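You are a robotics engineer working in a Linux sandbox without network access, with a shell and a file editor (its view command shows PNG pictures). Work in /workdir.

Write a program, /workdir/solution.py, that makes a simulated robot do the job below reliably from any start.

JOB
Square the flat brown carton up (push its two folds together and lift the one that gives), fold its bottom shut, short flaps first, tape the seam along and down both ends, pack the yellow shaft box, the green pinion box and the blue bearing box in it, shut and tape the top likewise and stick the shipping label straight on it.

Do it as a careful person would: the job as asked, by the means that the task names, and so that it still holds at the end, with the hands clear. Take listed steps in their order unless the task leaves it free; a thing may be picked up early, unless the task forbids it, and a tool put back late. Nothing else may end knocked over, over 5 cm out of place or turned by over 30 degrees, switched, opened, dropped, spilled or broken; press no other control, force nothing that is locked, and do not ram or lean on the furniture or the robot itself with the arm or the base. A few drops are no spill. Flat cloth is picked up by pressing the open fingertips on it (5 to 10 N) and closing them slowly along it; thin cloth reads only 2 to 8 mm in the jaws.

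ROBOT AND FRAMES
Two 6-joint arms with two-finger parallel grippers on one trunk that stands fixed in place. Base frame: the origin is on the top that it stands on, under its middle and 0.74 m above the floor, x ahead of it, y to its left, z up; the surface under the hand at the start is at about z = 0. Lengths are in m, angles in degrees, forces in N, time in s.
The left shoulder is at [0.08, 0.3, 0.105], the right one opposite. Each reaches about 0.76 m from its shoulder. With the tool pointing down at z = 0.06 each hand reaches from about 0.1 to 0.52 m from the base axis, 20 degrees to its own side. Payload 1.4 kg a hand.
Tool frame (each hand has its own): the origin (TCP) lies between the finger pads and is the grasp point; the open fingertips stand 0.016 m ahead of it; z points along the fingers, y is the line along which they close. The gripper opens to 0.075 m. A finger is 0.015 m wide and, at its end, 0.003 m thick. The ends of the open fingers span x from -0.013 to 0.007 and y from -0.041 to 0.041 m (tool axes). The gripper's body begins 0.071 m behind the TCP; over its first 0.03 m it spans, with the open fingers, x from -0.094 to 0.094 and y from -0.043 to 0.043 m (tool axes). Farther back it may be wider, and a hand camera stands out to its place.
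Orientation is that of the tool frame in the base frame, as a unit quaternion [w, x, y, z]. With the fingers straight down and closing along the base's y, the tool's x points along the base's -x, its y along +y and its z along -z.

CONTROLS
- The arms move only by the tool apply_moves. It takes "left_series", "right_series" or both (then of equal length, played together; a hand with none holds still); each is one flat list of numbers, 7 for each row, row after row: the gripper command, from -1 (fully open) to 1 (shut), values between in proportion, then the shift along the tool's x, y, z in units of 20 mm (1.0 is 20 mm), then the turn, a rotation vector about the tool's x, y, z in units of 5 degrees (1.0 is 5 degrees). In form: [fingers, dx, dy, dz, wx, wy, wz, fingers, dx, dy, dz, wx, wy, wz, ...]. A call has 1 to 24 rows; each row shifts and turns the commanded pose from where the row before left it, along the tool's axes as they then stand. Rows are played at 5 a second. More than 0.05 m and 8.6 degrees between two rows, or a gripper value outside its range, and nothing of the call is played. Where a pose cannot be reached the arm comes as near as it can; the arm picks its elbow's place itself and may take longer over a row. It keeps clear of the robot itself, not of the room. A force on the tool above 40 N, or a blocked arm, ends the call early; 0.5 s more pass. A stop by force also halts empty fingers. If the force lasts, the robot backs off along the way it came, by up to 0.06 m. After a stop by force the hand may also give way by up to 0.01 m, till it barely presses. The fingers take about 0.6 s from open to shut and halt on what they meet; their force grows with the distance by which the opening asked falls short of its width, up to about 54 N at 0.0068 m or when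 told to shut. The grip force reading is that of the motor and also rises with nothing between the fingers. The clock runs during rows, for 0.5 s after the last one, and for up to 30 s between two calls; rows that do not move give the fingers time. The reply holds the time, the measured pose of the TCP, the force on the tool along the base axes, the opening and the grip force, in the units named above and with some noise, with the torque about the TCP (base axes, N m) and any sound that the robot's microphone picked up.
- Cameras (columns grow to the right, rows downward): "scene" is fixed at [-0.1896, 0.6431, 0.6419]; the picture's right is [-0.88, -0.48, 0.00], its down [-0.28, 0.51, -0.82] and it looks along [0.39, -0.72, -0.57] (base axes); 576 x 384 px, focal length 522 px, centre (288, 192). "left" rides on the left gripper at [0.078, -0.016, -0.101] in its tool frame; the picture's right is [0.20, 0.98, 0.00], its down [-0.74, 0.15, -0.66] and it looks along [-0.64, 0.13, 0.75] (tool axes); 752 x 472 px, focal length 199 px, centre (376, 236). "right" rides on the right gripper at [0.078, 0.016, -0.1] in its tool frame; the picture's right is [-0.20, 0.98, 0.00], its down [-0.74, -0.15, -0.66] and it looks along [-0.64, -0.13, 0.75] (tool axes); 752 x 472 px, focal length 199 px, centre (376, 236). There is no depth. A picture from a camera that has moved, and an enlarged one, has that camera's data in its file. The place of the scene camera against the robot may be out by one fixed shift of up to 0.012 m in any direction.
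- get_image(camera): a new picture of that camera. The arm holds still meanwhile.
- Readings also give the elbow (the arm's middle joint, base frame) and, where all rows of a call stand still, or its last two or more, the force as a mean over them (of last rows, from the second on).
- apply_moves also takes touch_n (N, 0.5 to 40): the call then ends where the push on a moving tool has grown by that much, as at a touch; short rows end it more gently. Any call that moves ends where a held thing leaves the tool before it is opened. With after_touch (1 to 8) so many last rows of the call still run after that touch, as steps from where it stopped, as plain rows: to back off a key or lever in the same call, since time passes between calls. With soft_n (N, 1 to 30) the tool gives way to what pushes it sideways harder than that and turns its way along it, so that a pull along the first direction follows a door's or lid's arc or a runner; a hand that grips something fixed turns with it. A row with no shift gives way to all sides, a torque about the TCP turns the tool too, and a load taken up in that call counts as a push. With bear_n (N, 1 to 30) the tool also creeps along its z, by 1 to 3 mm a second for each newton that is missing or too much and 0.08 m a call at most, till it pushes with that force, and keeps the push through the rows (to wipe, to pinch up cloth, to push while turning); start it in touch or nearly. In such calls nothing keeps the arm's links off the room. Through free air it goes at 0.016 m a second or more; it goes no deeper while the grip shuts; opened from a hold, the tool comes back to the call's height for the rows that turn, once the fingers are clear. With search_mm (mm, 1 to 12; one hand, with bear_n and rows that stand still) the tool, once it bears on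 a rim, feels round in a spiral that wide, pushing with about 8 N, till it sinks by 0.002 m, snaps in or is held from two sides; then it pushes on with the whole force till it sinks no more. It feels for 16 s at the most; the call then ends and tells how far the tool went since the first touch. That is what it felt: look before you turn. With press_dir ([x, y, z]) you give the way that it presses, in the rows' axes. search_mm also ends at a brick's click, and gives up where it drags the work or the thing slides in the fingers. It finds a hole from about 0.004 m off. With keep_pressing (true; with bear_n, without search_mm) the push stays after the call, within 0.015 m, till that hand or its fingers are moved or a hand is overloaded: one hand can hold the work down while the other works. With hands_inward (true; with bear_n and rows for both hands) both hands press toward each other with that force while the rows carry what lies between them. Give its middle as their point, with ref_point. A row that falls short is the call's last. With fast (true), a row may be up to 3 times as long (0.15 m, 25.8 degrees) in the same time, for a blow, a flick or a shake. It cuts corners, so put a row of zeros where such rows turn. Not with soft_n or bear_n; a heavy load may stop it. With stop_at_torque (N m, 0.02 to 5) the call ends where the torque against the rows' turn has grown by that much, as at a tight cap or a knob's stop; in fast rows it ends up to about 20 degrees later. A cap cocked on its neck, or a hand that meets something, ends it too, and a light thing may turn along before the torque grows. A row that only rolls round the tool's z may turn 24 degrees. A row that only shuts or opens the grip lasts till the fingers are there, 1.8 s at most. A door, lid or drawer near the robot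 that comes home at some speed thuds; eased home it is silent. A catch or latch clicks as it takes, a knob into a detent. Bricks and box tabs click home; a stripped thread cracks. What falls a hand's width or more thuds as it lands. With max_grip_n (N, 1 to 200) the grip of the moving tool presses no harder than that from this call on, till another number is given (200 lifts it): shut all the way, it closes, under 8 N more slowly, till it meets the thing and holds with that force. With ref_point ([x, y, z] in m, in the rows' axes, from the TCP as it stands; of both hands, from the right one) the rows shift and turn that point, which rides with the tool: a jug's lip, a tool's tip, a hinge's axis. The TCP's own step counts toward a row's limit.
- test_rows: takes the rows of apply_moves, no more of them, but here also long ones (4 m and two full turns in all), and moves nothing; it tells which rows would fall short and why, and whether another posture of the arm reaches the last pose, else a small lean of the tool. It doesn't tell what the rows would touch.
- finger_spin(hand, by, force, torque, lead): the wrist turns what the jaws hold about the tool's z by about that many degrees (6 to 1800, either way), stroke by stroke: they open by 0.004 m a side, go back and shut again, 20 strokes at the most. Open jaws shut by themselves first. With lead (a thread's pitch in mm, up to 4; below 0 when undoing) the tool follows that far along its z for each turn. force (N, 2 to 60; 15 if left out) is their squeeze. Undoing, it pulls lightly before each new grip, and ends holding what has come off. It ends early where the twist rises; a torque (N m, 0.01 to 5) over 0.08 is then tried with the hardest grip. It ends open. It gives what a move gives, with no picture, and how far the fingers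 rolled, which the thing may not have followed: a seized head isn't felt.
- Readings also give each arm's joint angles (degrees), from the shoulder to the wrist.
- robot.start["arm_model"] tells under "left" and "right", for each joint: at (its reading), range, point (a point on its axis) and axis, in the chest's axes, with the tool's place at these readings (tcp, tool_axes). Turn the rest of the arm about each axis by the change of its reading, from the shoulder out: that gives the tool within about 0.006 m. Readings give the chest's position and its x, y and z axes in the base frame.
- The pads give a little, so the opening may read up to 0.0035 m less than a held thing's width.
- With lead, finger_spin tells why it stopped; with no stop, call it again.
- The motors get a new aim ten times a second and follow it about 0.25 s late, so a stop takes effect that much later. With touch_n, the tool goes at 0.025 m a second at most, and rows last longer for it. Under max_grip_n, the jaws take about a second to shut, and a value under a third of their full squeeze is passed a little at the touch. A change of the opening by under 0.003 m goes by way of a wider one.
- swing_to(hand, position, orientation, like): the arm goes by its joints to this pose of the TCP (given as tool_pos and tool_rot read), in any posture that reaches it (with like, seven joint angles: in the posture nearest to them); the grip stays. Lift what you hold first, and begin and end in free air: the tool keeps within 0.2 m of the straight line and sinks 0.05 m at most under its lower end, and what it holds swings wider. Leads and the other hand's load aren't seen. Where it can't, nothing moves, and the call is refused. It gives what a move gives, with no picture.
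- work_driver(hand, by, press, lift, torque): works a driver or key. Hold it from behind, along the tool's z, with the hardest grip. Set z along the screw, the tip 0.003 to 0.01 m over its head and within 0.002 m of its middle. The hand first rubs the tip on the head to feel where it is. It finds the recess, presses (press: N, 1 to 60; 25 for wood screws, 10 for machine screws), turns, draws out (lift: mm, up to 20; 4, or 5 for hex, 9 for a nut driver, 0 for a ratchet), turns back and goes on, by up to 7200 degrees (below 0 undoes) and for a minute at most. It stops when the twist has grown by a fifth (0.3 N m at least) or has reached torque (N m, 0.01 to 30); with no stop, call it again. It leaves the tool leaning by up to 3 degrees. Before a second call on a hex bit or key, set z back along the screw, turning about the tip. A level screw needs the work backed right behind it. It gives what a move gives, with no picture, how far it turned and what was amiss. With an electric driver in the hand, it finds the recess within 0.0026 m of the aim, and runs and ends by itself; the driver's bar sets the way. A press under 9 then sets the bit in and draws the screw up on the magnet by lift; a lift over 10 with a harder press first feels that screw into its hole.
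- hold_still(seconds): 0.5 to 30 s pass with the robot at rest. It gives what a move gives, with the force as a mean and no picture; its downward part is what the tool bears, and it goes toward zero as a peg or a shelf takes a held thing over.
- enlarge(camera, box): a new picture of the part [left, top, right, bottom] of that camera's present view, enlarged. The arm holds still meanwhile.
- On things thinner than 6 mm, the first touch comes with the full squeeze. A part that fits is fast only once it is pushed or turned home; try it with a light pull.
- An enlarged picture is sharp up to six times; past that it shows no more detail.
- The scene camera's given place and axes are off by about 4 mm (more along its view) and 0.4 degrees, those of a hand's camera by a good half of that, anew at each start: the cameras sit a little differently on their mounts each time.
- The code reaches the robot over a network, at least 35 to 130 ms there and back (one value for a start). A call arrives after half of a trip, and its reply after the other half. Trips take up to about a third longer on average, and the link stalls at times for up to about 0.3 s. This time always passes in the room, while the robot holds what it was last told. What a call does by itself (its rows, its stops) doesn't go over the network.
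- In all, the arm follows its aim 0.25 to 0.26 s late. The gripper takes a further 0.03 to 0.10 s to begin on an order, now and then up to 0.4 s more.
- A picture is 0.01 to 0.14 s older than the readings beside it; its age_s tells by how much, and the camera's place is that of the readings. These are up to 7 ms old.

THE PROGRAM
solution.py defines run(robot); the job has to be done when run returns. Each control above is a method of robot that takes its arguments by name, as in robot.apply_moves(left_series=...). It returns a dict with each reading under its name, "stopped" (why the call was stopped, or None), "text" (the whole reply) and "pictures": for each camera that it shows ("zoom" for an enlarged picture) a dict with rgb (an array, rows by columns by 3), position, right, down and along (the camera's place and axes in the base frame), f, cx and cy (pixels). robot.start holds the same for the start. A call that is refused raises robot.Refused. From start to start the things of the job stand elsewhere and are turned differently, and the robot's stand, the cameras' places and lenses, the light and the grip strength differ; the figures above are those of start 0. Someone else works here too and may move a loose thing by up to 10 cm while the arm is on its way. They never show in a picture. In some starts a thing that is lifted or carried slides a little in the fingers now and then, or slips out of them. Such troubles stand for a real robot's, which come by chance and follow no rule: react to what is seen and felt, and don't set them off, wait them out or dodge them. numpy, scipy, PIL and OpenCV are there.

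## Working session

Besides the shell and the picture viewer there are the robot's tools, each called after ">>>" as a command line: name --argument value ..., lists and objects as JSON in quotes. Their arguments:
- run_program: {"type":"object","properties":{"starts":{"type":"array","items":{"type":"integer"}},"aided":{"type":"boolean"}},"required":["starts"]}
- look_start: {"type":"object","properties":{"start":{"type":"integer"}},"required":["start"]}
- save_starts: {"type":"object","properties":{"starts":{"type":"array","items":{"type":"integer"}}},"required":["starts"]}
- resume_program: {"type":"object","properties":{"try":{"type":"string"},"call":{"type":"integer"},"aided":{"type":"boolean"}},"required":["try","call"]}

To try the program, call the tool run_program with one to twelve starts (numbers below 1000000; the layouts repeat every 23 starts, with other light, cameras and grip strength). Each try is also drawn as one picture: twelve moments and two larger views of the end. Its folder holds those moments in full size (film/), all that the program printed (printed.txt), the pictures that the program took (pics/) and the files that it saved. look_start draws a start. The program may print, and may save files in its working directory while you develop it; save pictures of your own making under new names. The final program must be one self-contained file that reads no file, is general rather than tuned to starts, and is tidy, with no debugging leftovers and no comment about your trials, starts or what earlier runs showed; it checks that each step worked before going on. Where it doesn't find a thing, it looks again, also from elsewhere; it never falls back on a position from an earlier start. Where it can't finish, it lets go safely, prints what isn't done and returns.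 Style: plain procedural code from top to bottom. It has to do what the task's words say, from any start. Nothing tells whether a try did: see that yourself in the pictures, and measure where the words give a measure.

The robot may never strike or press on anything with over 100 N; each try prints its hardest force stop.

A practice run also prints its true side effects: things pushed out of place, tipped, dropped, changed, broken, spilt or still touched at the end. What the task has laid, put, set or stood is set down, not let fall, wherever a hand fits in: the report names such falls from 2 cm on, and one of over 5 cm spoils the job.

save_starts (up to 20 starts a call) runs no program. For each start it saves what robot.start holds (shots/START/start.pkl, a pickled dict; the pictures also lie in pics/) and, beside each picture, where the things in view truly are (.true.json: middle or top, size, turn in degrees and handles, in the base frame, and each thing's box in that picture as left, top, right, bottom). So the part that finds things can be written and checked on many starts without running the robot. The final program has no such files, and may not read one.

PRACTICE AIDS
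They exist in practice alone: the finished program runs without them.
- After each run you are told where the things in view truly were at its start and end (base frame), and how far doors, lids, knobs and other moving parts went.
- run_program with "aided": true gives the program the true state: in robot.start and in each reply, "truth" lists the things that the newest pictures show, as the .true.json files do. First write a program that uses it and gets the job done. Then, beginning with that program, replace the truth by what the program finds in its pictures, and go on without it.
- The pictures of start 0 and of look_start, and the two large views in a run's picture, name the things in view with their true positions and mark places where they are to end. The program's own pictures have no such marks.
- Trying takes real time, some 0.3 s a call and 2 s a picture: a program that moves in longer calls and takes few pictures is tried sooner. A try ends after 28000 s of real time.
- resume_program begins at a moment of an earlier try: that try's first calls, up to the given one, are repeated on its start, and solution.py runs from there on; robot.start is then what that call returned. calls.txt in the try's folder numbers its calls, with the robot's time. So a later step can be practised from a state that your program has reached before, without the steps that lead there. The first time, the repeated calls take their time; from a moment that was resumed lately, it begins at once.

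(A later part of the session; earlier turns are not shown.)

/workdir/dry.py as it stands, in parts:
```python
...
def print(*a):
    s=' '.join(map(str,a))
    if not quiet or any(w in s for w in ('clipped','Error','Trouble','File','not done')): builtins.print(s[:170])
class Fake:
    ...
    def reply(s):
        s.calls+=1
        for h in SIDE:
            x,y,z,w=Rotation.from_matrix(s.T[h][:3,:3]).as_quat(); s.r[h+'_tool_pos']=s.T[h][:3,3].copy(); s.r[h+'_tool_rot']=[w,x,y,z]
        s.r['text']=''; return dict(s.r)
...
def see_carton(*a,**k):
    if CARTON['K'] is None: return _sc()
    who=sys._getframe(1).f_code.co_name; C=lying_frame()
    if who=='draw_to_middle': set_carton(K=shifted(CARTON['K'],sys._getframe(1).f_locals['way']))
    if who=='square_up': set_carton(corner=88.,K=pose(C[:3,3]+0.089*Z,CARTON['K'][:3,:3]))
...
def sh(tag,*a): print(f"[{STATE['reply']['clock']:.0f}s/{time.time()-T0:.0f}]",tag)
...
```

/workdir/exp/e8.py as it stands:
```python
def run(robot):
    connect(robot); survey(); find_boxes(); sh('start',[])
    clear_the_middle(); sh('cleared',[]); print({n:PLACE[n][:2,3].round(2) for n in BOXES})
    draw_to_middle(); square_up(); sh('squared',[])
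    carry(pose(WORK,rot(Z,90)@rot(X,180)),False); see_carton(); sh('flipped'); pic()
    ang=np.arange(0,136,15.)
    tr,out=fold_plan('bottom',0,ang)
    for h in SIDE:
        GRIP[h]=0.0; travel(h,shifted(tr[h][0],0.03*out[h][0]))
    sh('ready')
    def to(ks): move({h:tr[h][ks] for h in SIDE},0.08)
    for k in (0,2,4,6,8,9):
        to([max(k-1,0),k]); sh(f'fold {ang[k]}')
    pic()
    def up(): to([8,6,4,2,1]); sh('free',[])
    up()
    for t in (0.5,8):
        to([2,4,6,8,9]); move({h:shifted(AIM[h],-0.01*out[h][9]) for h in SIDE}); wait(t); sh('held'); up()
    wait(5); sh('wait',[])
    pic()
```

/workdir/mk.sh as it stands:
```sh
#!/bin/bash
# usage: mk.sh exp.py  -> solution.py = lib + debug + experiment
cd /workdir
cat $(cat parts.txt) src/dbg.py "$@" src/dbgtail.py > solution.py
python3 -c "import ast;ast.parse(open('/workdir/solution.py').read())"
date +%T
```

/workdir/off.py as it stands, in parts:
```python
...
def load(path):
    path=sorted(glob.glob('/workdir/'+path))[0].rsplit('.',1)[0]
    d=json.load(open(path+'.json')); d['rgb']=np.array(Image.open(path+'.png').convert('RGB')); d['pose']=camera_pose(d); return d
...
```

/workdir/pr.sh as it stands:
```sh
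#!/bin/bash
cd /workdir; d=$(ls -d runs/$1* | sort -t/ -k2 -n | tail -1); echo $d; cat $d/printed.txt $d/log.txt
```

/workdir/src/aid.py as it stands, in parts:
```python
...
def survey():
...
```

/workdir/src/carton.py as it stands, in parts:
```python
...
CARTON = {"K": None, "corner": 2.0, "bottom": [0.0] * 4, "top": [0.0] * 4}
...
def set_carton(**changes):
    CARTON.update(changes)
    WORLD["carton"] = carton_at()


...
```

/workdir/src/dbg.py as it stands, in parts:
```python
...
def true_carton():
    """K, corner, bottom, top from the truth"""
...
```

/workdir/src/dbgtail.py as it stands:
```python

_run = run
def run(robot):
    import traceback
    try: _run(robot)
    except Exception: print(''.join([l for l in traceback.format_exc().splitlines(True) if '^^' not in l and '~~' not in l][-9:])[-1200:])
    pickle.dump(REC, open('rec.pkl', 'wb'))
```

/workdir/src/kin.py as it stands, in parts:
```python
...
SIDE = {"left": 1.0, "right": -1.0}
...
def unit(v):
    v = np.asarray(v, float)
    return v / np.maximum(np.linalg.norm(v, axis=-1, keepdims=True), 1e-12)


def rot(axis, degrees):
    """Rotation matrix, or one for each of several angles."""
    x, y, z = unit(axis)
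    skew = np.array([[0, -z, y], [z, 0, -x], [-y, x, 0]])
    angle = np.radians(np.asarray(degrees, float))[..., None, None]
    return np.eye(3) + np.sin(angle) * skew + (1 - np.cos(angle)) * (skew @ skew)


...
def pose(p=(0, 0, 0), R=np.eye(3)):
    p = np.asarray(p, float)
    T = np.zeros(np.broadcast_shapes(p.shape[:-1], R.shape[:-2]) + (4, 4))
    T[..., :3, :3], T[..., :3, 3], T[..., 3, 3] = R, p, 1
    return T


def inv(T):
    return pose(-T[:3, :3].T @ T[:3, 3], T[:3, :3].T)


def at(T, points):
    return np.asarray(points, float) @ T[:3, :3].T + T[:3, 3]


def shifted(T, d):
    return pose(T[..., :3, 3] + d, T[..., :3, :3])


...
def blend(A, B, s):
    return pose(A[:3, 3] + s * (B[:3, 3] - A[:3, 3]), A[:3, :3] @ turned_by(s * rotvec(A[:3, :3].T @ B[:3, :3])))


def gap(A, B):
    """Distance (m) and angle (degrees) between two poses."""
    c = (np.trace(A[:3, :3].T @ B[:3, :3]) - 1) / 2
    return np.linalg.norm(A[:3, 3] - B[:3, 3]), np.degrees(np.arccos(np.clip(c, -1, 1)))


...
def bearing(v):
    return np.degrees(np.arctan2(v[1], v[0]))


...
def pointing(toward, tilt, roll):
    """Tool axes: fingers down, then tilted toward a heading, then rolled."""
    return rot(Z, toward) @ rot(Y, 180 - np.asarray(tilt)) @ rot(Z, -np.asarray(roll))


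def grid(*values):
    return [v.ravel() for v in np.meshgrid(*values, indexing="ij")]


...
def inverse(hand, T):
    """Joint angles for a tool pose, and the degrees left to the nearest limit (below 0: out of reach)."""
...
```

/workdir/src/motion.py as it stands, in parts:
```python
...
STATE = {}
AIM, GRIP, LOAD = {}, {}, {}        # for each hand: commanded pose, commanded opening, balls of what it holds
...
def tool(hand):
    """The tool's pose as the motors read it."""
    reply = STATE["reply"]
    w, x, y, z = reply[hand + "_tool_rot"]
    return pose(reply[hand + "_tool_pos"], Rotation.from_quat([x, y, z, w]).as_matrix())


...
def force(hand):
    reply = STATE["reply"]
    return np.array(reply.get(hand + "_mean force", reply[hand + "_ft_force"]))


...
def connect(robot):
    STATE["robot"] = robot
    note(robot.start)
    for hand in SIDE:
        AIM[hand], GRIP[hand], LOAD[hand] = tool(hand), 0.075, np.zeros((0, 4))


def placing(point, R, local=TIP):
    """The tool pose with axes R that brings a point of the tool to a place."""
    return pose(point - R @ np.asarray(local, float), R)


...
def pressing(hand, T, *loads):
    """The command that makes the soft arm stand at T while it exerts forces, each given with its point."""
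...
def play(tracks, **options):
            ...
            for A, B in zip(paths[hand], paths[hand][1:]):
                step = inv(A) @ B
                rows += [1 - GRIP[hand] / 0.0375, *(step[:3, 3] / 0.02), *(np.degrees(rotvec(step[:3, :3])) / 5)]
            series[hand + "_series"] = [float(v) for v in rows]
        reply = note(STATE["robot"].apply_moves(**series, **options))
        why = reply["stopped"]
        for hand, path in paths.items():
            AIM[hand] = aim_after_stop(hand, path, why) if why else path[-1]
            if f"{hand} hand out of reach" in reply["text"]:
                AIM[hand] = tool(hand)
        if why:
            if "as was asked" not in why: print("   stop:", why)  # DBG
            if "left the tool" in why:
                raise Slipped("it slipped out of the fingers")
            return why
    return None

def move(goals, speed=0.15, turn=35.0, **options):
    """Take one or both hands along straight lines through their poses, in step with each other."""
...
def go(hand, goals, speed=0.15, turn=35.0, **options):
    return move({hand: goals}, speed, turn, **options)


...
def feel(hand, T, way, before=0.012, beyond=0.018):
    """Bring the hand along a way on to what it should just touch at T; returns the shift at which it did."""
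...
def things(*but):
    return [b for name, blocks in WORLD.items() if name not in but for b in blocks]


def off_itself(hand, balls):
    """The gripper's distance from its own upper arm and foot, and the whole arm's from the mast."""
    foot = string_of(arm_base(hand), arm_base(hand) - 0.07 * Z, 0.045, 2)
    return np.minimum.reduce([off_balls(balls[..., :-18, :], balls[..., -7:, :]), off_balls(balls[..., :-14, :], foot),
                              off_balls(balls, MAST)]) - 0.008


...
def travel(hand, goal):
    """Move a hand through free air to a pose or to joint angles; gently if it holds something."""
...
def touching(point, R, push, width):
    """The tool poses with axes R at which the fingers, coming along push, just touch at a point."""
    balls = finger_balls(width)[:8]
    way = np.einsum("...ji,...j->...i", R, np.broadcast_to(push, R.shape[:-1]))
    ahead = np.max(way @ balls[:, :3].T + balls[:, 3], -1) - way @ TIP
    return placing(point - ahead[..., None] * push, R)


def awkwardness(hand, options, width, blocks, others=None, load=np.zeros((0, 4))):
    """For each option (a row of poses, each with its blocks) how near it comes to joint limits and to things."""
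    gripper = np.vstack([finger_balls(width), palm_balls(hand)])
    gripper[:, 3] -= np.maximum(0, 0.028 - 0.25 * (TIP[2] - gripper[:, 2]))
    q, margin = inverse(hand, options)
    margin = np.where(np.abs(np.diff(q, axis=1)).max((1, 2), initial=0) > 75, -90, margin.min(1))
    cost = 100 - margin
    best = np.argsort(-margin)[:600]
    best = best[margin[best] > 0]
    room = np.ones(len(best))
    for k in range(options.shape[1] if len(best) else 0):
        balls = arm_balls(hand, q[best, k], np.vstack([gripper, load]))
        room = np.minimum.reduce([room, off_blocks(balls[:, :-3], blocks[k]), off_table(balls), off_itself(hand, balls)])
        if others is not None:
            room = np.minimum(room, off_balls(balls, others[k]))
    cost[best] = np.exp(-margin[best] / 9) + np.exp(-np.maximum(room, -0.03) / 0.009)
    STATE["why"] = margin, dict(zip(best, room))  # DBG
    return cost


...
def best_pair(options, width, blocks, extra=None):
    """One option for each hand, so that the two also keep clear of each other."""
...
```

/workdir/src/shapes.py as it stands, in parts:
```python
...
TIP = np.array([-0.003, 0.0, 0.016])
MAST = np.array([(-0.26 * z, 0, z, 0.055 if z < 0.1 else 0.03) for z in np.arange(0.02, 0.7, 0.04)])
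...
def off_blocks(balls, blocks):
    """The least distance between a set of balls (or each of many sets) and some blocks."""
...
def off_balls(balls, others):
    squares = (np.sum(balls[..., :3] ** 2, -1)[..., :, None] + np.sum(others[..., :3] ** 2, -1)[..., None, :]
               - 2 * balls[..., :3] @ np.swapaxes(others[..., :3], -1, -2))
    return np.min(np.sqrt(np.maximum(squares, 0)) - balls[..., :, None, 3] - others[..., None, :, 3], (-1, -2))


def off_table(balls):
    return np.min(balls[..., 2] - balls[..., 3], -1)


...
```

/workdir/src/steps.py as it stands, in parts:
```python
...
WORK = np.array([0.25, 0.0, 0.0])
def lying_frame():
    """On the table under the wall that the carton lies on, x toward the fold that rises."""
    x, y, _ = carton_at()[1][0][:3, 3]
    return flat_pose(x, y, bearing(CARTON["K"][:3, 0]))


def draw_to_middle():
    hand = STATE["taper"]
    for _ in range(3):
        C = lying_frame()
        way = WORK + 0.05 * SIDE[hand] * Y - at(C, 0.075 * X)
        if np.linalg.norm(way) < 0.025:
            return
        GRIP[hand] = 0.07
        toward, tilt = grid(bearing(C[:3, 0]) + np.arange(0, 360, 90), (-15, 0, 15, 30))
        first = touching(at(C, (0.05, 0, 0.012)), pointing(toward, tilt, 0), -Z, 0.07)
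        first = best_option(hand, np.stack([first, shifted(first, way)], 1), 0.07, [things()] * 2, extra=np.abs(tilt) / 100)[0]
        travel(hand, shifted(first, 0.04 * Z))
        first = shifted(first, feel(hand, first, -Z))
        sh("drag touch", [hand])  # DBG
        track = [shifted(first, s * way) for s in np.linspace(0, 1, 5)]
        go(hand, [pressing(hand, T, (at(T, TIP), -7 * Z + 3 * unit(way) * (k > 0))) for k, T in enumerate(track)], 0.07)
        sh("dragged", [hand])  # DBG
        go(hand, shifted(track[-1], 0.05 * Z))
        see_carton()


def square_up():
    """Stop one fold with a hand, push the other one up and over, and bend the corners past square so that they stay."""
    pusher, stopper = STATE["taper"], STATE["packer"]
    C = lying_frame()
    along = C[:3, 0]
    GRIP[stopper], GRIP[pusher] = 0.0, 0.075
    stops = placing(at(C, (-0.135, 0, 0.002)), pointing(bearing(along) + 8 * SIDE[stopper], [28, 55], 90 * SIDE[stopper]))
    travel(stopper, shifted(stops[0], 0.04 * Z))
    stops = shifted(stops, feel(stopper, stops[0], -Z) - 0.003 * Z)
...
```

```bash
cd /workdir && python3 - <<'E'
s=open('src/steps.py').read()
a=s.index("def draw_to_middle"); b=s.index("def square_up")
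s=s[:a]+'''def draw_to_middle():
    """Slide the flat carton under two fingertips to where both hands reach its folds."""
    goal = pose(WORK + 0.01 * X, rot(Z, 90 * SIDE[STATE["taper"]])) @ pose(-0.055 * X)
    for _ in range(3):
        C = lying_frame()
        if gap(C, goal)[0] < 0.02 and gap(C, goal)[1] < 4:
            return
        path = np.array([blend(C, goal, s) for s in np.linspace(0, 1, 5)])
        options, extra = {}, {}
        for hand, spots in ((STATE["taper"], (0.11, 0.15, 0.19)), (STATE["packer"], (-0.09, -0.06))):
            x, y, toward, tilt, roll = grid(spots, (-0.03, 0.03), np.arange(0, 360, 30), (10, 25, 40), (-60, 0, 60))
            options[hand] = path @ placing(np.column_stack([x, y, 0 * x + 0.013]), pointing(toward, tilt, roll))[:, None]
            extra[hand], GRIP[hand] = tilt / 200 - np.abs(x), 0.0
        tracks = best_pair(options, 0.0, [things("carton")] * 5, extra)
        for hand in SIDE:
            travel(hand, shifted(tracks[hand][0], 0.04 * Z))
            tracks[hand] = shifted(tracks[hand], feel(hand, tracks[hand][0], -Z))
        ways = {hand: unit(track[-1, :3, 3] - track[0, :3, 3]) for hand, track in tracks.items()}
        move({hand: [pressing(hand, T, (at(T, TIP), -6 * Z + 3 * ways[hand] * (k > 0))) for k, T in enumerate(track)]
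              for hand, track in tracks.items()}, 0.06)
        sh("dragged")  # DBG
        move({hand: [track[-1], shifted(track[-1], 0.05 * Z)] for hand, track in tracks.items()})
        see_carton()


'''+s[b:]
open('src/steps.py','w').write(s)
s=open('src/motion.py').read()
s=s.replace('''if f"{hand} hand out of reach" in reply["text"]:''','''if "out of reach" in reply["text"]:''')
s=s.replace('''        room = np.minimum.reduce([room, off_blocks(balls[:, :-3], blocks[k]), off_table(balls), off_itself(hand, balls)])
''','''        itself = off_itself(hand, balls)
        room = np.minimum.reduce([room, off_blocks(balls[:, :-3], blocks[k]), off_table(balls), np.where(itself < 0.005, -1, itself)])
''')
s=s.replace("off_balls(balls, MAST)]) - 0.008","off_balls(balls, MAST)]) - 0.01")
open('src/motion.py','w').write(s)
s=open('dry.py').read()
s=s.replace("set_carton(K=shifted(CARTON['K'],sys._getframe(1).f_locals['way']))","set_carton(K=sys._getframe(1).f_locals['goal']@inv(C)@CARTON['K'])")
open('dry.py','w').write(s)
E
./mk.sh exp/e8.py; for s in 1 5 19; do python3 dry.py $s | grep -E "track|clip|Trou|Err|pair|clock"; done
```

```text
23:47:18
   pair 496 99 cost -0.10 -0.02 room 0.161
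   track left [63 63 63 63 63 63 63 63 63 63 63 63] [0.2 0.1 0.  0.  0.  0.  0.  0.  0.  0.  0.  0. ]
   pair 375 297 cost 0.28 0.98 room 0.254
   pair 387 202 cost 0.39 0.36 room 0.079
1 clock 152 calls 83 cpu 2
   pair 513 198 cost -0.12 0.05 room 0.136
   track left [63 63 63 63 63 63 63 63 63 63 63 63] [0.2 0.1 0.  0.  0.  0.  0.  0.  0.  0.  0.  0. ]
   pair 375 297 cost 0.28 0.98 room 0.254
   pair 387 202 cost 0.39 0.36 room 0.079
5 clock 156 calls 84 cpu 1
   pair 506 207 cost -0.11 -0.02 room 0.185
   track left [63 63 63 63 63 63 63 63 63 63 63 63] [0.3 0.1 0.  0.  0.  0.  0.  0.  0.  0.  0.  0. ]
   pair 375 297 cost 0.28 0.98 room 0.254
   pair 387 202 cost 0.39 0.36 room 0.079
19 clock 125 calls 66 cpu 1
```

>>> resume_program --try "021_start5" --call 42 --aided true

```text
start 5: the program ran to its end; ended at 129 s after 41 calls; force stops 5, the hardest at 45 N; side effects: spares carton right is still touched; spares carton back bottom is still touched; picture: runs/026_start5/film.png
truly, at the start (base frame, m): flat brown carton middle [0.316, 0.24, 0.002], turned 101.0 degrees; yellow shaft box middle [0.191, 0.015, 0.017], turned -5.0 degrees; flat brown carton inside top [0.359, 0.249, 0.089], turned 101.0 degrees; green pinion box middle [0.181, -0.083, 0.015], turned -57.0 degrees; blue bearing box middle [0.326, -0.017, 0.01], turned 109.0 degrees; shipping label middle [0.085, 0.606, 0.075], turned 89.0 degrees; flat brown carton front bottom flap middle [0.408, 0.258, 0.002], turned to 0.0 degrees (shut 90.0, open 0.0); flat brown carton left bottom flap middle [0.411, 0.223, 0.009], turned to 0.0 degrees (shut 90.0, open 0.0); flat brown carton left wall middle [0.322, 0.206, 0.009], turned to 2.0 degrees (shut 90.0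, open 0.0); flat brown carton back bottom flap middle [0.374, 0.425, 0.012], turned to 0.0 degrees (shut 90.0, open 0.0); flat brown carton back wall middle [0.282, 0.407, 0.012], turned to 178.0 degrees (shut 90.0, open 0.0); flat brown carton front top flap middle [0.224, 0.222, 0.002], turned to 0.0 degrees (shut 90.0, open 0.0); flat brown carton left top flap middle [0.234, 0.188, 0.009], turned to 0.0 degrees (shut 90.0, open 0.0); flat brown carton back top flap middle [0.19, 0.388, 0.012], turned to 0.0 degrees (shut 90.0, open 0.0); red tape gun middle [0.264, 0.67, 0.029], turned -90.0 degrees
truly, at the end (base frame, m): flat brown carton middle [0.279, -0.124, 0.002], turned 90.0 degrees; yellow shaft box middle [0.266, -0.369, 0.017], turned 178.0 degrees; flat brown carton inside top [0.324, -0.125, 0.089], turned 90.0 degrees; green pinion box middle [0.315, -0.311, 0.015], turned -92.0 degrees; blue bearing box middle [0.198, -0.296, 0.01], turned 89.0 degrees; shipping label middle [0.085, 0.606, 0.075], turned 89.0 degrees; flat brown carton right bottom flap middle [0.37, 0.078, 0.024], turned to -0.2 degrees (shut 90.0, open 0.0); flat brown carton left wall middle [0.279, -0.163, 0.028], turned to 15.4 degrees (shut 90.0, open 0.0); flat brown carton back bottom flap middle [0.374, 0.039, 0.05], turned to 1.1 degrees (shut 90.0, open 0.0); flat brown carton back wall middle [0.28, 0.039, 0.051], turned to 164.6 degrees (shut 90.0, open 0.0); flat brown carton left top flap middle [0.189, -0.163, 0.028], turned to 0.0 degrees (shut 90.0, open 0.0); flat brown carton left bottom flap middle [0.369, -0.163, 0.028], turned to 0.0 degrees (shut 90.0, open 0.0); flat brown carton front top flap middle [0.185, -0.124, 0.002], turned to 0.7 degrees (shut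 90.0, open 0.0); flat brown carton back top flap middle [0.186, 0.04, 0.051], turned to 0.0 degrees (shut 90.0, open 0.0); flat brown carton front bottom flap middle [0.373, -0.125, 0.002], turned to 0.8 degrees (shut 90.0, open 0.0)
truly, parts that move: flat brown carton front bottom flap turns from 90 (shut) to 0 (open) degrees: 0 at the start, 0 to 0.8 on the way, 0.8 at the end; flat brown carton left bottom flap turns from 90 (shut) to 0 (open) degrees: 0 at the start, 0 to 0 on the way, 0 at the end; flat brown carton left wall turns from 90 (shut) to 0 (open) degrees: 2 at the start, 2 to 59.3 on the way, 15.4 at the end; flat brown carton back bottom flap turns from 90 (shut) to 0 (open) degrees: 0 at the start, 0 to 1.1 on the way, 1.1 at the end; flat brown carton back wall turns from 90 (shut) to 0 (open) degrees: 178 at the start, 120.7 to 178 on the way, 164.6 at the end; flat brown carton front top flap turns from 90 (shut) to 0 (open) degrees: 0 at the start, 0 to 1.3 on the way, 0.7 at the end; flat brown carton left top flap turns from 90 (shut) to 0 (open) degrees: 0 at the start, 0 to 0 on the way, 0 at the end; flat brown carton back top flap turns from 90 (shut) to 0 (open) degrees: 0 at the start, 0 to 0.1 on the way, 0 at the end
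```

```bash
cd /workdir && ./pr.sh | cut -c1-200
```

```text
runs/026_start5
[62s/5] start: | K[0.252 0.06 0.007] yaw104 up-y~0 c2 b[0?,0,0,0] t[0?,0,0,0]
[62s/5] cleared: | K[0.252 0.06 0.007] yaw104 up-y~0 c2 b[0?,0,0,0] t[0?,0,0,0]
{'yellow shaft box': array([ 0.27, -0.37]), 'green pinion box': array([ 0.3 , -0.29]), 'blue bearing box': array([ 0.2, -0.3])}
   pair 505 92 cost -0.12 -0.02 room 0.105
   touch [-0.0021 -0.0019] True
   touch [-0.0024  0.0004  0.0021] True
[78s/30] dragged: l[0.3 0.125 0.019] e[-2 1 9] 1d F[0 1 0] r[0.283 -0.15 0.009] e[21 17 11] 6d F[1 2 5] | K[0.254 0.026 0.007] yaw92 up-y~0 c2 b[0?,0,0,0] t[0?,0,0,0]
   touch [0.0007 0.0007] True
[86s/40] stop: r[0.26 -0.194 0.001] e[-1 0 3] 0d F[-1 0 4] | K[0.254 0.026 0.007] yaw92 up-y~0 c2 b[0?,0,0,0] t[0?,0,0,0]
   track left [63 63 63 63 63 63 63 63 63 63 63 63] [0.4 0.2 0.  0.  0.  0.  0.  0.  0.  0.  0.  0. ]
   settle left 0.007 0.8
   touch [0.0081 0.0077] True
[94s/50] in: l[0.249 0.207 0.029] e[0 4 2] 1d F[0 4 4] r[0.26 -0.194 0.001] e[-1 0 3] 0d F[0 0 0] | K[0.254 0.022 0.007] yaw92 up-y~0 c2 b[0?,0,0,0] t[0?,0,0,0]
[95s/51] 4.0: l[0.248 0.196 0.03 ] e[-1 4 2] 1d F[1 3 4] r[0.26 -0.194 0.001] e[-1 0 3] 0d F[0 0 1] | K[0.253 0.013 0.007] yaw92 up-y~0 c2 b[0?,0,0,0] t[0?,0,0,0]
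[96s/54] 10.0: l[0.249 0.183 0.029] e[0 5 -3] 1d F[2 2 -1] r[0.26 -0.194 0.001] e[-1 0 3] 0d F[1 0 0] | K[0.251 0.012 0.008] yaw93 up-y~1 c2 b[0?,0,0,0] t[0?,0,0,0]
[97s/57] 20.0: l[0.25 0.175 0.055] e[0 15 -8] 4d F[0 5 -2] r[0.26 -0.194 0.001] e[-1 0 3] 1d F[0 -1 2] | K[0.251 0.011 0.023] yaw93 up-y~5 c2 b[0?,0,0,0] t[0?,0,0,0]
[98s/60] 32.0: l[0.25 0.168 0.076] e[-1 27 -18] 8d F[0 9 -2] r[0.26 -0.194 0.001] e[-1 -1 3] 0d F[0 -2 2] | K[0.249 0.009 0.034] yaw93 up-y~8 c2 b[0?,0,0,0] t[0?,0,0,0]
[100s/62] 45.0: l[0.25 0.159 0.097] e[-2 42 -24] 12d F[0 12 1] r[0.259 -0.195 0.001] e[-1 -1 3] 0d F[1 -3 4] | K[0.248 0.006 0.047] yaw93 up-y~11 c2 b[0?,0,0,0] t[0?,0,0,0]
[101s/64] 60.0: l[0.254 0.148 0.105] e[1 62 -33] 18d F[0 18 2] r[0.26 -0.199 0.001] e[-1 -5 2] 1d F[-1 -5 6] | K[0.25 0. 0.051] yaw93 up-y~13 c2 b[0?,0,0,0] t[0?,0,0,0]
   stop: stopped in row 7 (left hand): the force on the tool passed its limit at 45 N (the readings are from after the stop); the commanded pose is now the measured one
[111s/84] 136: l[0.243 0.034 0.168] e[1 -1 0] 0d F[-1 5 2] r[0.277 -0.218 0.001] e[16 -24 3] 11d F[-1 -3 4] | K[0.254 -0.059 0.094] yaw98 up-y~7 c56 b[0?,1,0,0] t[0?,1,0,0]
   stop: stopped in row 5 (left hand): the force on the tool passed its limit at 44 N (the readings are from after the stop); the commanded pose is now the measured one
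[112s/87] back: l[0.237 0.027 0.174] e[0 0 0] 0d F[0 2 4] r[0.277 -0.223 0.001] e[16 -30 3] 11d F[-1 -1 2] | K[0.252 -0.065 0.098] yaw99 up-y~8 c55 b[0?,1,0,0] t[0?,1,0,0]
   stop: stopped in row 8 (left hand): the force on the tool passed its limit at 44 N (the readings are from after the stop); the commanded pose is now the measured one
[121s/101] 136: l[0.24 0.021 0.169] e[5 -2 1] 1d F[-2 6 3] r[0.277 -0.225 0.001] e[16 -32 3] 11d F[-1 -3 1] | K[0.253 -0.069 0.095] yaw98 up-y~6 c59 b[0?,1,0,0] t[0?,1,0,0]
   stop: stopped in row 5 (left hand): the force on the tool passed its limit at 44 N (the readings are from after the stop); the commanded pose is now the measured one
[122s/104] back: l[0.233 0.021 0.178] e[0 0 0] 0d F[0 1 3] r[0.277 -0.227 0.001] e[16 -33 3] 11d F[-1 -3 3] | K[0.25 -0.071 0.101] yaw99 up-y~10 c54 b[0?,1,0,0] t[0?,1,0,0]
[125s/109] squared: | K[0.263 -0.04 0.067] yaw93 up-y~5 c34 b[0?,0,0,0] t[0?,1,0,0]
   pair 131 64 cost 2.61 0.24 room 0.197
   settle left 0.022 2.0
   stop: stopped in row 12 (left hand): the force on the tool passed its limit at 40 N (the readings are from after the stop); the commanded pose is now the measured one
  File "solution.py", line 1044, in run
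    try: _run(robot)
  File "solution.py", line 1024, in run
    carry(pose(WORK,rot(Z,90)@rot(X,180)),False); see_carton(); sh('flipped'); pic()
  File "solution.py", line 692, in carry
    travel(hand, shifted(tracks[hand][0], 0.035 * outward[hand][0]))
  File "solution.py", line 527, in travel
    raise Trouble(f"the {hand} arm met something on its way")
<run_path>.Trouble: the left arm met something on its way
```

```bash
cd /workdir && ls runs/018_start19/pics runs/019_start19/pics runs/026_start5/film | head -60; python3 - <<'E'
import json
for t in json.load(open('/workdir/shots/1/pics/000_scene.true.json'))['things']:
    if 'wall' in t['name'] or t['name']=='flat brown carton' or 'left bottom' in t['name']: print(t)
E
```

```text
runs/018_start19/pics:
069_scene.json
069_scene.png
094_scene.json
094_scene.png
095_zoom.json
095_zoom.png

runs/019_start19/pics:
096_scene.json
096_scene.png
097_scene.json
097_scene.png
106_zoom.json
106_zoom.png
116_zoom.json
116_zoom.png
120_zoom.json
120_zoom.png
128_zoom.json
128_zoom.png
144_zoom.json
144_zoom.png

runs/026_start5/film:
00_61s.png
01_63s.png
02_68s.png
03_74s.png
04_79s.png
05_85s.png
06_97s.png
07_104s.png
08_111s.png
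09_121s.png
10_129s.png
11_129s.png
{'name': 'flat brown carton', 'centre': [0.185, 0.155, 0.002], 'size': [0.24, 0.101, 0.004], 'yaw': 90.0, 'tilt': 0, 'foot_top_z': [0.0, 0.004], 'box': [227, 200, 308, 267]}
{'name': 'flat brown carton back wall', 'centre': [0.185, 0.325, 0.012], 'moves': 'turns', 'axis': [1.0, 0.0, 0.0], 'pivot': [0.185, 0.445, 0.01], 'now': 178.0, 'shut_open': [90.0, 0.0], 'box': [263, 117, 345, 200]}
{'name': 'flat brown carton left bottom flap', 'centre': [0.275, 0.12, 0.009], 'handles': [[0.31, 0.147, 0.01]], 'moves': 'turns', 'axis': [0.0, 1.0, 0.03], 'pivot': [0.232, 0.12, 0.009], 'now': 0.0, 'shut_open': [90.0, 0.0], 'box': [273, 200, 344, 279]}
{'name': 'flat brown carton left wall', 'centre': [0.185, 0.12, 0.009], 'moves': 'turns', 'axis': [1.0, 0.0, 0.0], 'pivot': [0.185, 0.205, 0.01], 'now': 2.0, 'shut_open': [90.0, 0.0], 'box': [229, 186, 306, 265]}
```

View /workdir/runs/026_start5/film.png

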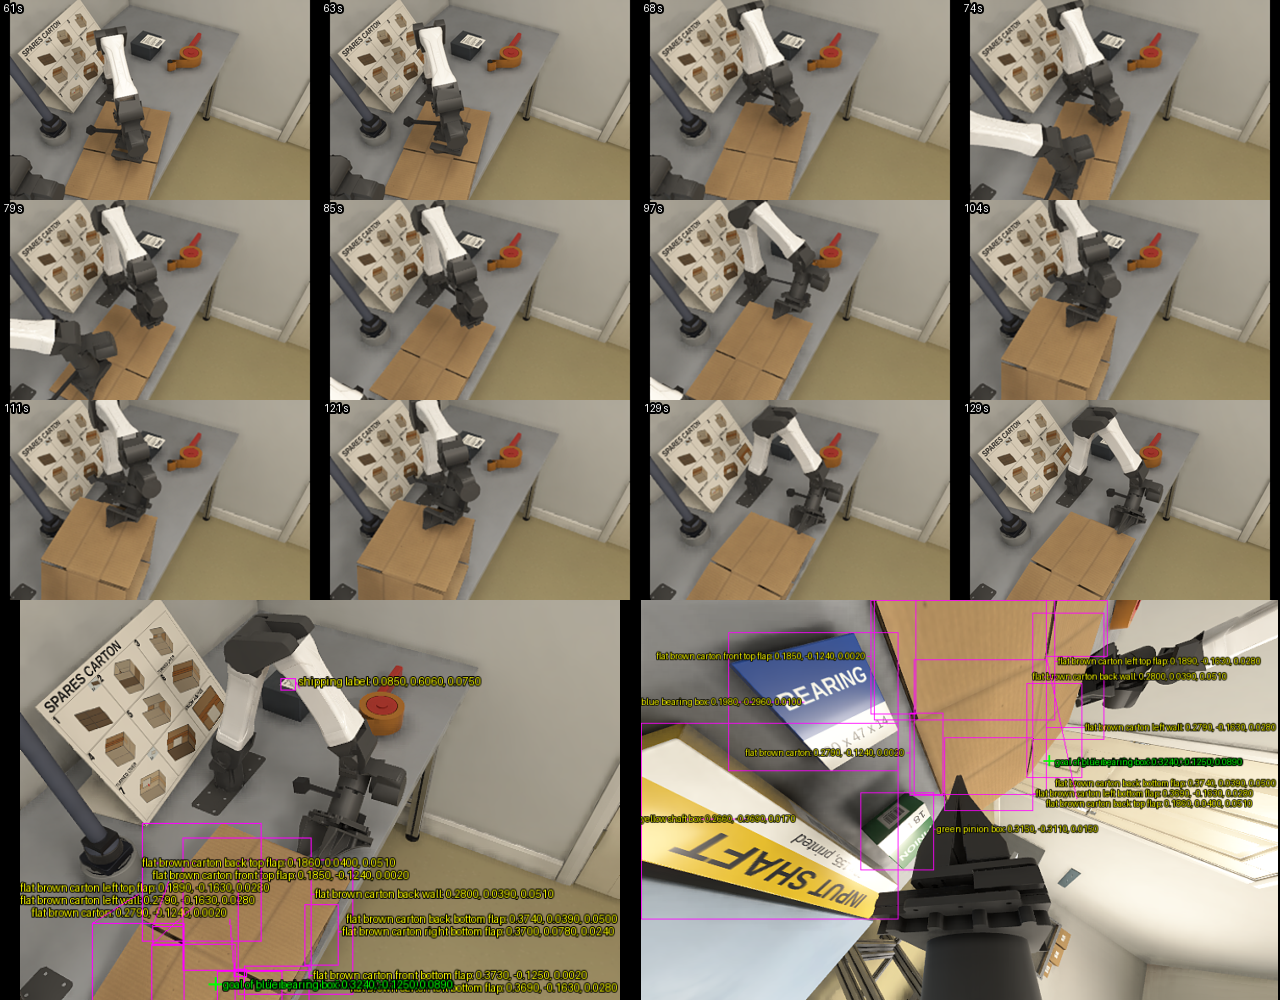

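```bash
cd /workdir && cat > exp/e10.py <<'E'
def run(robot):
    connect(robot); survey(); draw_to_middle()
    GRIP['left']=GRIP['right']=0.0
    for n,(st,sh_,pt,lift) in enumerate(((28,-3,50,0),(50,-3,50,0),(50,-3,50,30),(58,-3,50,30),(58,2,50,30),(40,-3,50,30),(28,-3,50,30))):
        C=lying_frame(); u=C[:3,0]
        S=placing(at(C,(-0.132,0,0.002)),pointing(bearing(u)-5,st,-90))
        P=placing(at(C,(0.303,0,0.002)),pointing(bearing(-u),pt,90))
        travel('right',shifted(S,0.03*Z)); S=shifted(S,feel('right',S,-Z)+sh_/1000*Z)
        travel('left',shifted(P,0.03*Z)); P=shifted(P,feel('left',P,-Z)+0.001*Z)
        go('right',[shifted(S,0.004*Z+0.012*u),shifted(S,0.012*u)],0.05)
        print('TRIAL',st,sh_,pt,lift); out=''
        for d,z in ((25,0),(30,0.5),(35,1),(45,1.2),(55,1.5),(65,1.8),(75,2.1)):
            why=go('left',shifted(P,-d/1000*u+(z*lift/1000 if lift else (d-20)*0.0004)*Z),0.04); c=true_carton()
            out+=f" | d{d} c{c['corner']:.1f} z{c['K'][2,3]*1000:.0f} F{force('left')[1]:.0f},{force('left')[2]:.0f} tip{(at(inv(c['K']),at(tool('left'),TIP))[:2]*1000).round(0)} s{(at(inv(c['K']),at(tool('right'),TIP))[:2]*1000).round(0)}"
            if c['corner']>3.5 or why: break
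        print(re.sub(r'[ .]+ ',' ',out))
        go('left',[shifted(P,-0.025*u+0.004*Z),shifted(P,0.01*u+0.004*Z),shifted(P,0.01*u+0.04*Z)],0.08)
        go('right',[shifted(S,0.004*Z+0.02*u),shifted(S,0.006*Z-0.01*u),shifted(S,0.04*Z-0.01*u)],0.08); see_carton(); sh('after',[])
        if CARTON['corner']>3: break
E
./mk.sh exp/e10.py
```

```text
23:51:09
```

>>> resume_program --try "021_start5" --call 42 --aided true

```text
start 5: the program ran to its end; ended at 235 s after 140 calls; force stops 0; side effects: none; picture: runs/027_start5/film.png
truly, at the start (base frame, m): flat brown carton middle [0.316, 0.24, 0.002], turned 101.0 degrees; yellow shaft box middle [0.191, 0.015, 0.017], turned -5.0 degrees; flat brown carton inside top [0.359, 0.249, 0.089], turned 101.0 degrees; green pinion box middle [0.181, -0.083, 0.015], turned -57.0 degrees; blue bearing box middle [0.326, -0.017, 0.01], turned 109.0 degrees; shipping label middle [0.085, 0.606, 0.075], turned 89.0 degrees; flat brown carton front bottom flap middle [0.408, 0.258, 0.002], turned to 0.0 degrees (shut 90.0, open 0.0); flat brown carton left bottom flap middle [0.411, 0.223, 0.009], turned to 0.0 degrees (shut 90.0, open 0.0); flat brown carton left wall middle [0.322, 0.206, 0.009], turned to 2.0 degrees (shut 90.0, open 0.0); flat brown carton back bottom flap middle [0.374, 0.425, 0.012], turned to 0.0 degrees (shut 90.0, open 0.0); flat brown carton back wall middle [0.282, 0.407, 0.012], turned to 178.0 degrees (shut 90.0, open 0.0); flat brown carton front top flap middle [0.224, 0.222, 0.002], turned to 0.0 degrees (shut 90.0, open 0.0); flat brown carton left top flap middle [0.234, 0.188, 0.009], turned to 0.0 degrees (shut 90.0, open 0.0); flat brown carton back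 top flap middle [0.19, 0.388, 0.012], turned to 0.0 degrees (shut 90.0, open 0.0); red tape gun middle [0.264, 0.67, 0.029], turned -90.0 degrees
truly, at the end (base frame, m): flat brown carton middle [0.25, -0.194, 0.002], turned 89.0 degrees; yellow shaft box middle [0.267, -0.402, 0.017], turned 180.0 degrees; flat brown carton inside top [0.294, -0.194, 0.089], turned 89.0 degrees; green pinion box middle [0.316, -0.356, 0.015], turned -86.0 degrees; blue bearing box middle [0.196, -0.356, 0.01], turned 86.0 degrees; shipping label middle [0.085, 0.606, 0.075], turned 89.0 degrees; flat brown carton left wall middle [0.249, -0.229, 0.009], turned to 2.0 degrees (shut 90.0, open 0.0); flat brown carton left bottom flap middle [0.339, -0.23, 0.008], turned to 0.2 degrees (shut 90.0, open 0.0); flat brown carton left top flap middle [0.159, -0.227, 0.009], turned to 0.2 degrees (shut 90.0, open 0.0); flat brown carton back wall middle [0.253, -0.024, 0.012], turned to 178.0 degrees (shut 90.0, open 0.0); flat brown carton back bottom flap middle [0.347, -0.025, 0.011], turned to 0.4 degrees (shut 90.0, open 0.0); flat brown carton back top flap middle [0.159, -0.022, 0.011], turned to 0.4 degrees (shut 90.0, open 0.0); flat brown carton front bottom flap middle [0.344, -0.195, 0.002], turned to 0.0 degrees (shut 90.0, open 0.0); flat brown carton front top flap middle [0.156, -0.192, 0.002], turned to 0.0 degrees (shut 90.0, open 0.0); leaflet middle [-0.141, 0.305, 0.133], turned 99.0 degrees
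truly, parts that move: flat brown carton front bottom flap turns from 90 (shut) to 0 (open) degrees: 0 at the start, 0 to 0.1 on the way, 0 at the end; flat brown carton left bottom flap turns from 90 (shut) to 0 (open) degrees: 0 at the start, 0 to 0.2 on the way, 0.2 at the end; flat brown carton left wall turns from 90 (shut) to 0 (open) degrees: 2 at the start, 2 to 2 on the way, 2 at the end; flat brown carton back bottom flap turns from 90 (shut) to 0 (open) degrees: 0 at the start, 0 to 0.5 on the way, 0.4 at the end; flat brown carton back wall turns from 90 (shut) to 0 (open) degrees: 178 at the start, 178 to 178 on the way, 178 at the end; flat brown carton front top flap turns from 90 (shut) to 0 (open) degrees: 0 at the start, 0 to 0.1 on the way, 0 at the end; flat brown carton left top flap turns from 90 (shut) to 0 (open) degrees: 0 at the start, 0 to 0.2 on the way, 0.2 at the end; flat brown carton back top flap turns from 90 (shut) to 0 (open) degrees: 0 at the start, 0 to 0.5 on the way, 0.4 at the end
```

```bash
cd /workdir && ./pr.sh | grep -v touch | cut -c1-420
```

```text
runs/027_start5
   pair 505 92 cost -0.12 -0.02 room 0.105
[77s/32] dragged: l[0.296 0.13 0.018] e[-6 6 8] 1d F[-3 3 3] r[0.275 -0.15 0.009] e[14 18 9] 5d F[3 4 5] | K[0.259 0.029 0.007] yaw88 up-y~0 c2 b[0?,0,0,0] t[0?,0,0,0]
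TRIAL 28 -3 50 0
 | d25 c2.0 z7 F10,4 tip[205 11.] s[-205 6.] | d30 c2.0 z7 F11,5 tip[205 11.] s[-205 6.] | d35 c2.0 z7 F13,6 tip[204 10.] s[-204 6.] | d45 c2.0 z7 F19,10 tip[203 10.] s[-204 6.] | d55 c2.0 z7 F23,10 tip[202 9.] s[-204 6.] | d65 c2.0 z7 F25,10 tip[201 9.] s[-204 6.] | d75 c2.0 z7 F28,13 tip[200 9.] s[-204 6.]
[102s/76] after: | K[0.259 0.028 0.007] yaw88 up-y~0 c2 b[0?,0,0,0] t[0?,0,0,0]
TRIAL 50 -3 50 0
 | d25 c2.0 z7 F8,4 tip[205 11.] s[-203 -0.] | d30 c2.0 z7 F11,4 tip[205 11.] s[-203 -0.] | d35 c2.0 z7 F12,6 tip[204 11.] s[-203 0.] | d45 c2.0 z7 F17,7 tip[203 10.] s[-203 0.] | d55 c2.0 z7 F20,9 tip[202 10.] s[-202 0.] | d65 c2.0 z7 F23,10 tip[201 9.] s[-202 0.] | d75 c2.0 z7 F25,11 tip[200 9.] s[-202 0.]
[124s/123] after: | K[0.261 0.029 0.007] yaw87 up-y~0 c2 b[0?,0,0,0] t[0?,0,0,0]
TRIAL 50 -3 50 30
 | d25 c2.0 z7 F7,4 tip[205 11.] s[-201 -1.] | d30 c2.0 z10 F2,-2 tip[205 10.] s[-192 -2.] | d35 c2.0 z17 F4,-3 tip[204 9.] s[-188 -2.] | d45 c2.0 z20 F4,-2 tip[203 9.] s[-179 -2.] | d55 c2.0 z22 F6,-2 tip[202 7.] s[-178 -1.] | d65 c2.0 z24 F8,-0 tip[201 7.] s[-177 -1.] | d75 c2.0 z25 F12,-1 tip[200 6.] s[-176 -1.]
[146s/162] after: | K[0.259 0.002 0.007] yaw88 up-y~0 c2 b[0?,0,0,0] t[0?,0,0,0]
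   settle left 0.006 1.6
TRIAL 58 -3 50 30
 | d25 c2.0 z7 F5,1 tip[204 9.] s[-197 -17.] | d30 c2.0 z12 F-0,-2 tip[204 8.] s[-190 -17.] | d35 c2.0 z19 F1,-1 tip[203 7.] s[-186 -16.] | d45 c2.0 z22 F2,-1 tip[203 6.] s[-177 -15.] | d55 c2.0 z26 F2,-1 tip[202 4.] s[-166 -14.] | d65 c2.0 z30 F1,-1 tip[203 3.] s[-158 -13.] | d75 c2.0 z33 F1,-0 tip[202 2.] s[-150 -10.]
[169s/206] after: | K[0.253 -0.05 0.007] yaw89 up-y~0 c2 b[0?,0,0,0] t[0?,-0,0,0]
TRIAL 58 2 50 30
 | d25 c2.0 z7 F4,3 tip[200 5.] s[-197 -34.] | d30 c2.0 z12 F2,-1 tip[200 4.] s[-189 -34.] | d35 c2.0 z19 F1,-2 tip[200 3.] s[-185 -33.] | d45 c2.0 z22 F1,-1 tip[199 2.] s[-177 -32.] | d55 c2.0 z25 F2,-2 tip[198 2.] s[-168 -31.] | d65 c2.0 z30 F2,-2 tip[197 1.] s[-160 -30.] | d75 c2.0 z33 F2,-1 tip[197 -1.] s[-151 -28.]
[191s/241] after: | K[0.251 -0.098 0.007] yaw89 up-y~0 c2 b[0?,0,0,0] t[0?,-0,0,0]
   settle right 0.011 1.8
TRIAL 40 -3 50 30
 | d25 c2.0 z7 F8,5 tip[196 2.] s[-202 -0.] | d30 c2.0 z9 F2,-2 tip[196 0.] s[-198 -0.] | d35 c2.0 z14 F4,-2 tip[195 -1.] s[-197 -0.] | d45 c2.0 z14 F6,-2 tip[194 -2.] s[-194 -0.] | d55 c2.0 z17 F8,-2 tip[193 -1.] s[-192 0.] | d65 c2.0 z19 F9,-2 tip[193 -2.] s[-188 0.] | d75 c2.0 z20 F13,-1 tip[192 -2.] s[-187 -0.]
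[213s/283] after: | K[0.251 -0.116 0.007] yaw89 up-y~0 c2 b[0?,0,0,0] t[0?,0,0,0]
   settle left 0.008 0.4
TRIAL 28 -3 50 30
 | d25 c2.0 z7 F8,3 tip[195 1.] s[-209 7.] | d30 c2.0 z8 F4,-1 tip[195 -0.] s[-208 6.] | d35 c2.0 z13 F6,-2 tip[194 -1.] s[-208 6.] | d45 c2.0 z12 F8,-2 tip[193 -2.] s[-208 6.] | d55 c2.0 z13 F10,-2 tip[192 -2.] s[-208 5.] | d65 c2.0 z15 F12,-0 tip[191 -2.] s[-208 6.] | d75 c2.0 z18 F14,-1 tip[191 -3.] s[-208 6.]
[235s/323] after: | K[0.251 -0.109 0.007] yaw89 up-y~0 c2 b[0?,0,0,0] t[0?,0,0,0]
```

```bash
cd /workdir && cat > exp/e10.py <<'E'
def run(robot):
    connect(robot); survey(); draw_to_middle()
    for n,(w,pt,roll) in enumerate(((0,28,0),(0,36,0),(0,18,0),(0.06,30,0),(0,30,180),(0,42,180),(0,12,90))):
        GRIP['right']=0.0; GRIP['left']=w
        C=lying_frame(); u=C[:3,0]
        S=placing(at(C,(-0.13,0,0.002)),pointing(bearing(u)-5,27,-90))
        P=touching(at(C,(0.303,0,0.005)),pointing(bearing(-u),pt,roll),-u,w)
        if inverse('left',P)[1]<1: print('skip',inverse('left',P)); continue
        travel('right',shifted(S,0.03*Z)); S=shifted(S,feel('right',S,-Z)-0.003*Z); go('right',S)
        travel('left',shifted(P,0.03*Z)); P=shifted(P,feel('left',P,-Z))
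        print('TRIAL',w,pt,roll,at(tool('left'),TIP)[2].round(4)); out=''
        for d,z in ((25,1),(32,5),(38,18),(45,30),(55,38),(65,44),(75,50),(85,54),(95,58)):
            why=go('left',shifted(P,-d/1000*u+z/1000*Z),0.04); c=true_carton()
            out+=f" | {d} c{c['corner']:.1f} z{c['K'][2,3]*1000:.0f} F{force('left')[1]:.0f} {(at(inv(c['K']),at(tool('left'),TIP))[:2]*1000).round(0)}"
            if c['corner']>3.5 or why: break
        print(re.sub(r'[ .]+ ',' ',out),(at(inv(c['K']),at(tool('right'),TIP))[:2]*1000).round(0))
        go('left',[shifted(P,-0.03*u+0.006*Z),shifted(P,0.004*Z),shifted(P,0.04*Z)],0.08)
        go('right',[shifted(S,0.04*Z-0.01*u)],0.08); see_carton(); sh('after',[])
        if CARTON['corner']>3: break
        draw_to_middle()
E
./mk.sh exp/e10.py
```

```text
23:57:54
```

>>> resume_program --try "021_start5" --call 42 --aided true

```text
start 5: the program ran to its end; ended at 264 s after 160 calls; force stops 0; side effects: none; picture: runs/028_start5/film.png
truly, at the start (base frame, m): flat brown carton middle [0.316, 0.24, 0.002], turned 101.0 degrees; yellow shaft box middle [0.191, 0.015, 0.017], turned -5.0 degrees; flat brown carton inside top [0.359, 0.249, 0.089], turned 101.0 degrees; green pinion box middle [0.181, -0.083, 0.015], turned -57.0 degrees; blue bearing box middle [0.326, -0.017, 0.01], turned 109.0 degrees; shipping label middle [0.085, 0.606, 0.075], turned 89.0 degrees; flat brown carton front bottom flap middle [0.408, 0.258, 0.002], turned to 0.0 degrees (shut 90.0, open 0.0); flat brown carton left bottom flap middle [0.411, 0.223, 0.009], turned to 0.0 degrees (shut 90.0, open 0.0); flat brown carton left wall middle [0.322, 0.206, 0.009], turned to 2.0 degrees (shut 90.0, open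 0.0); flat brown carton back bottom flap middle [0.374, 0.425, 0.012], turned to 0.0 degrees (shut 90.0, open 0.0); flat brown carton back wall middle [0.282, 0.407, 0.012], turned to 178.0 degrees (shut 90.0, open 0.0); flat brown carton front top flap middle [0.224, 0.222, 0.002], turned to 0.0 degrees (shut 90.0, open 0.0); flat brown carton left top flap middle [0.234, 0.188, 0.009], turned to 0.0 degrees (shut 90.0, open 0.0); flat brown carton back top flap middle [0.19, 0.388, 0.012], turned to 0.0 degrees (shut 90.0, open 0.0); red tape gun middle [0.264, 0.67, 0.029], turned -90.0 degrees
truly, at the end (base frame, m): flat brown carton middle [0.263, -0.067, 0.002], turned 92.0 degrees; yellow shaft box middle [0.266, -0.369, 0.017], turned 178.0 degrees; flat brown carton inside top [0.307, -0.065, 0.089], turned 92.0 degrees; green pinion box middle [0.3, -0.292, 0.015], turned -92.0 degrees; blue bearing box middle [0.198, -0.296, 0.01], turned 89.0 degrees; flat brown carton left wall middle [0.264, -0.102, 0.009], turned to 2.0 degrees (shut 90.0, open 0.0); flat brown carton left top flap middle [0.174, -0.105, 0.009], turned to 0.0 degrees (shut 90.0, open 0.0); flat brown carton left bottom flap middle [0.354, -0.099, 0.009], turned to 0.0 degrees (shut 90.0, open 0.0); flat brown carton back wall middle [0.257, 0.103, 0.012], turned to 178.0 degrees (shut 90.0, open 0.0); flat brown carton front top flap middle [0.169, -0.07, 0.002], turned to 0.1 degrees (shut 90.0, open 0.0); flat brown carton front bottom flap middle [0.356, -0.064, 0.002], turned to 0.1 degrees (shut 90.0, open 0.0); flat brown carton back top flap middle [0.163, 0.1, 0.012], turned to 0.0 degrees (shut 90.0, open 0.0); flat brown carton back bottom flap middle [0.351, 0.106,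 0.012], turned to 0.0 degrees (shut 90.0, open 0.0); leaflet middle [-0.141, 0.305, 0.133], turned 99.0 degrees; red tape gun middle [0.264, 0.67, 0.029], turned -90.0 degrees; label feeder middle [0.052, 0.607, 0.038], turned 89.0 degrees
truly, parts that move: flat brown carton front bottom flap turns from 90 (shut) to 0 (open) degrees: 0 at the start, 0 to 0.1 on the way, 0.1 at the end; flat brown carton left bottom flap turns from 90 (shut) to 0 (open) degrees: 0 at the start, 0 to 0 on the way, 0 at the end; flat brown carton left wall turns from 90 (shut) to 0 (open) degrees: 2 at the start, 2 to 10 on the way, 2 at the end; flat brown carton back bottom flap turns from 90 (shut) to 0 (open) degrees: 0 at the start, 0 to 0 on the way, 0 at the end; flat brown carton back wall turns from 90 (shut) to 0 (open) degrees: 178 at the start, 170 to 178 on the way, 178 at the end; flat brown carton front top flap turns from 90 (shut) to 0 (open) degrees: 0 at the start, 0 to 0.1 on the way, 0.1 at the end; flat brown carton left top flap turns from 90 (shut) to 0 (open) degrees: 0 at the start, 0 to 0 on the way, 0 at the end; flat brown carton back top flap turns from 90 (shut) to 0 (open) degrees: 0 at the start, 0 to 0 on the way, 0 at the end
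```

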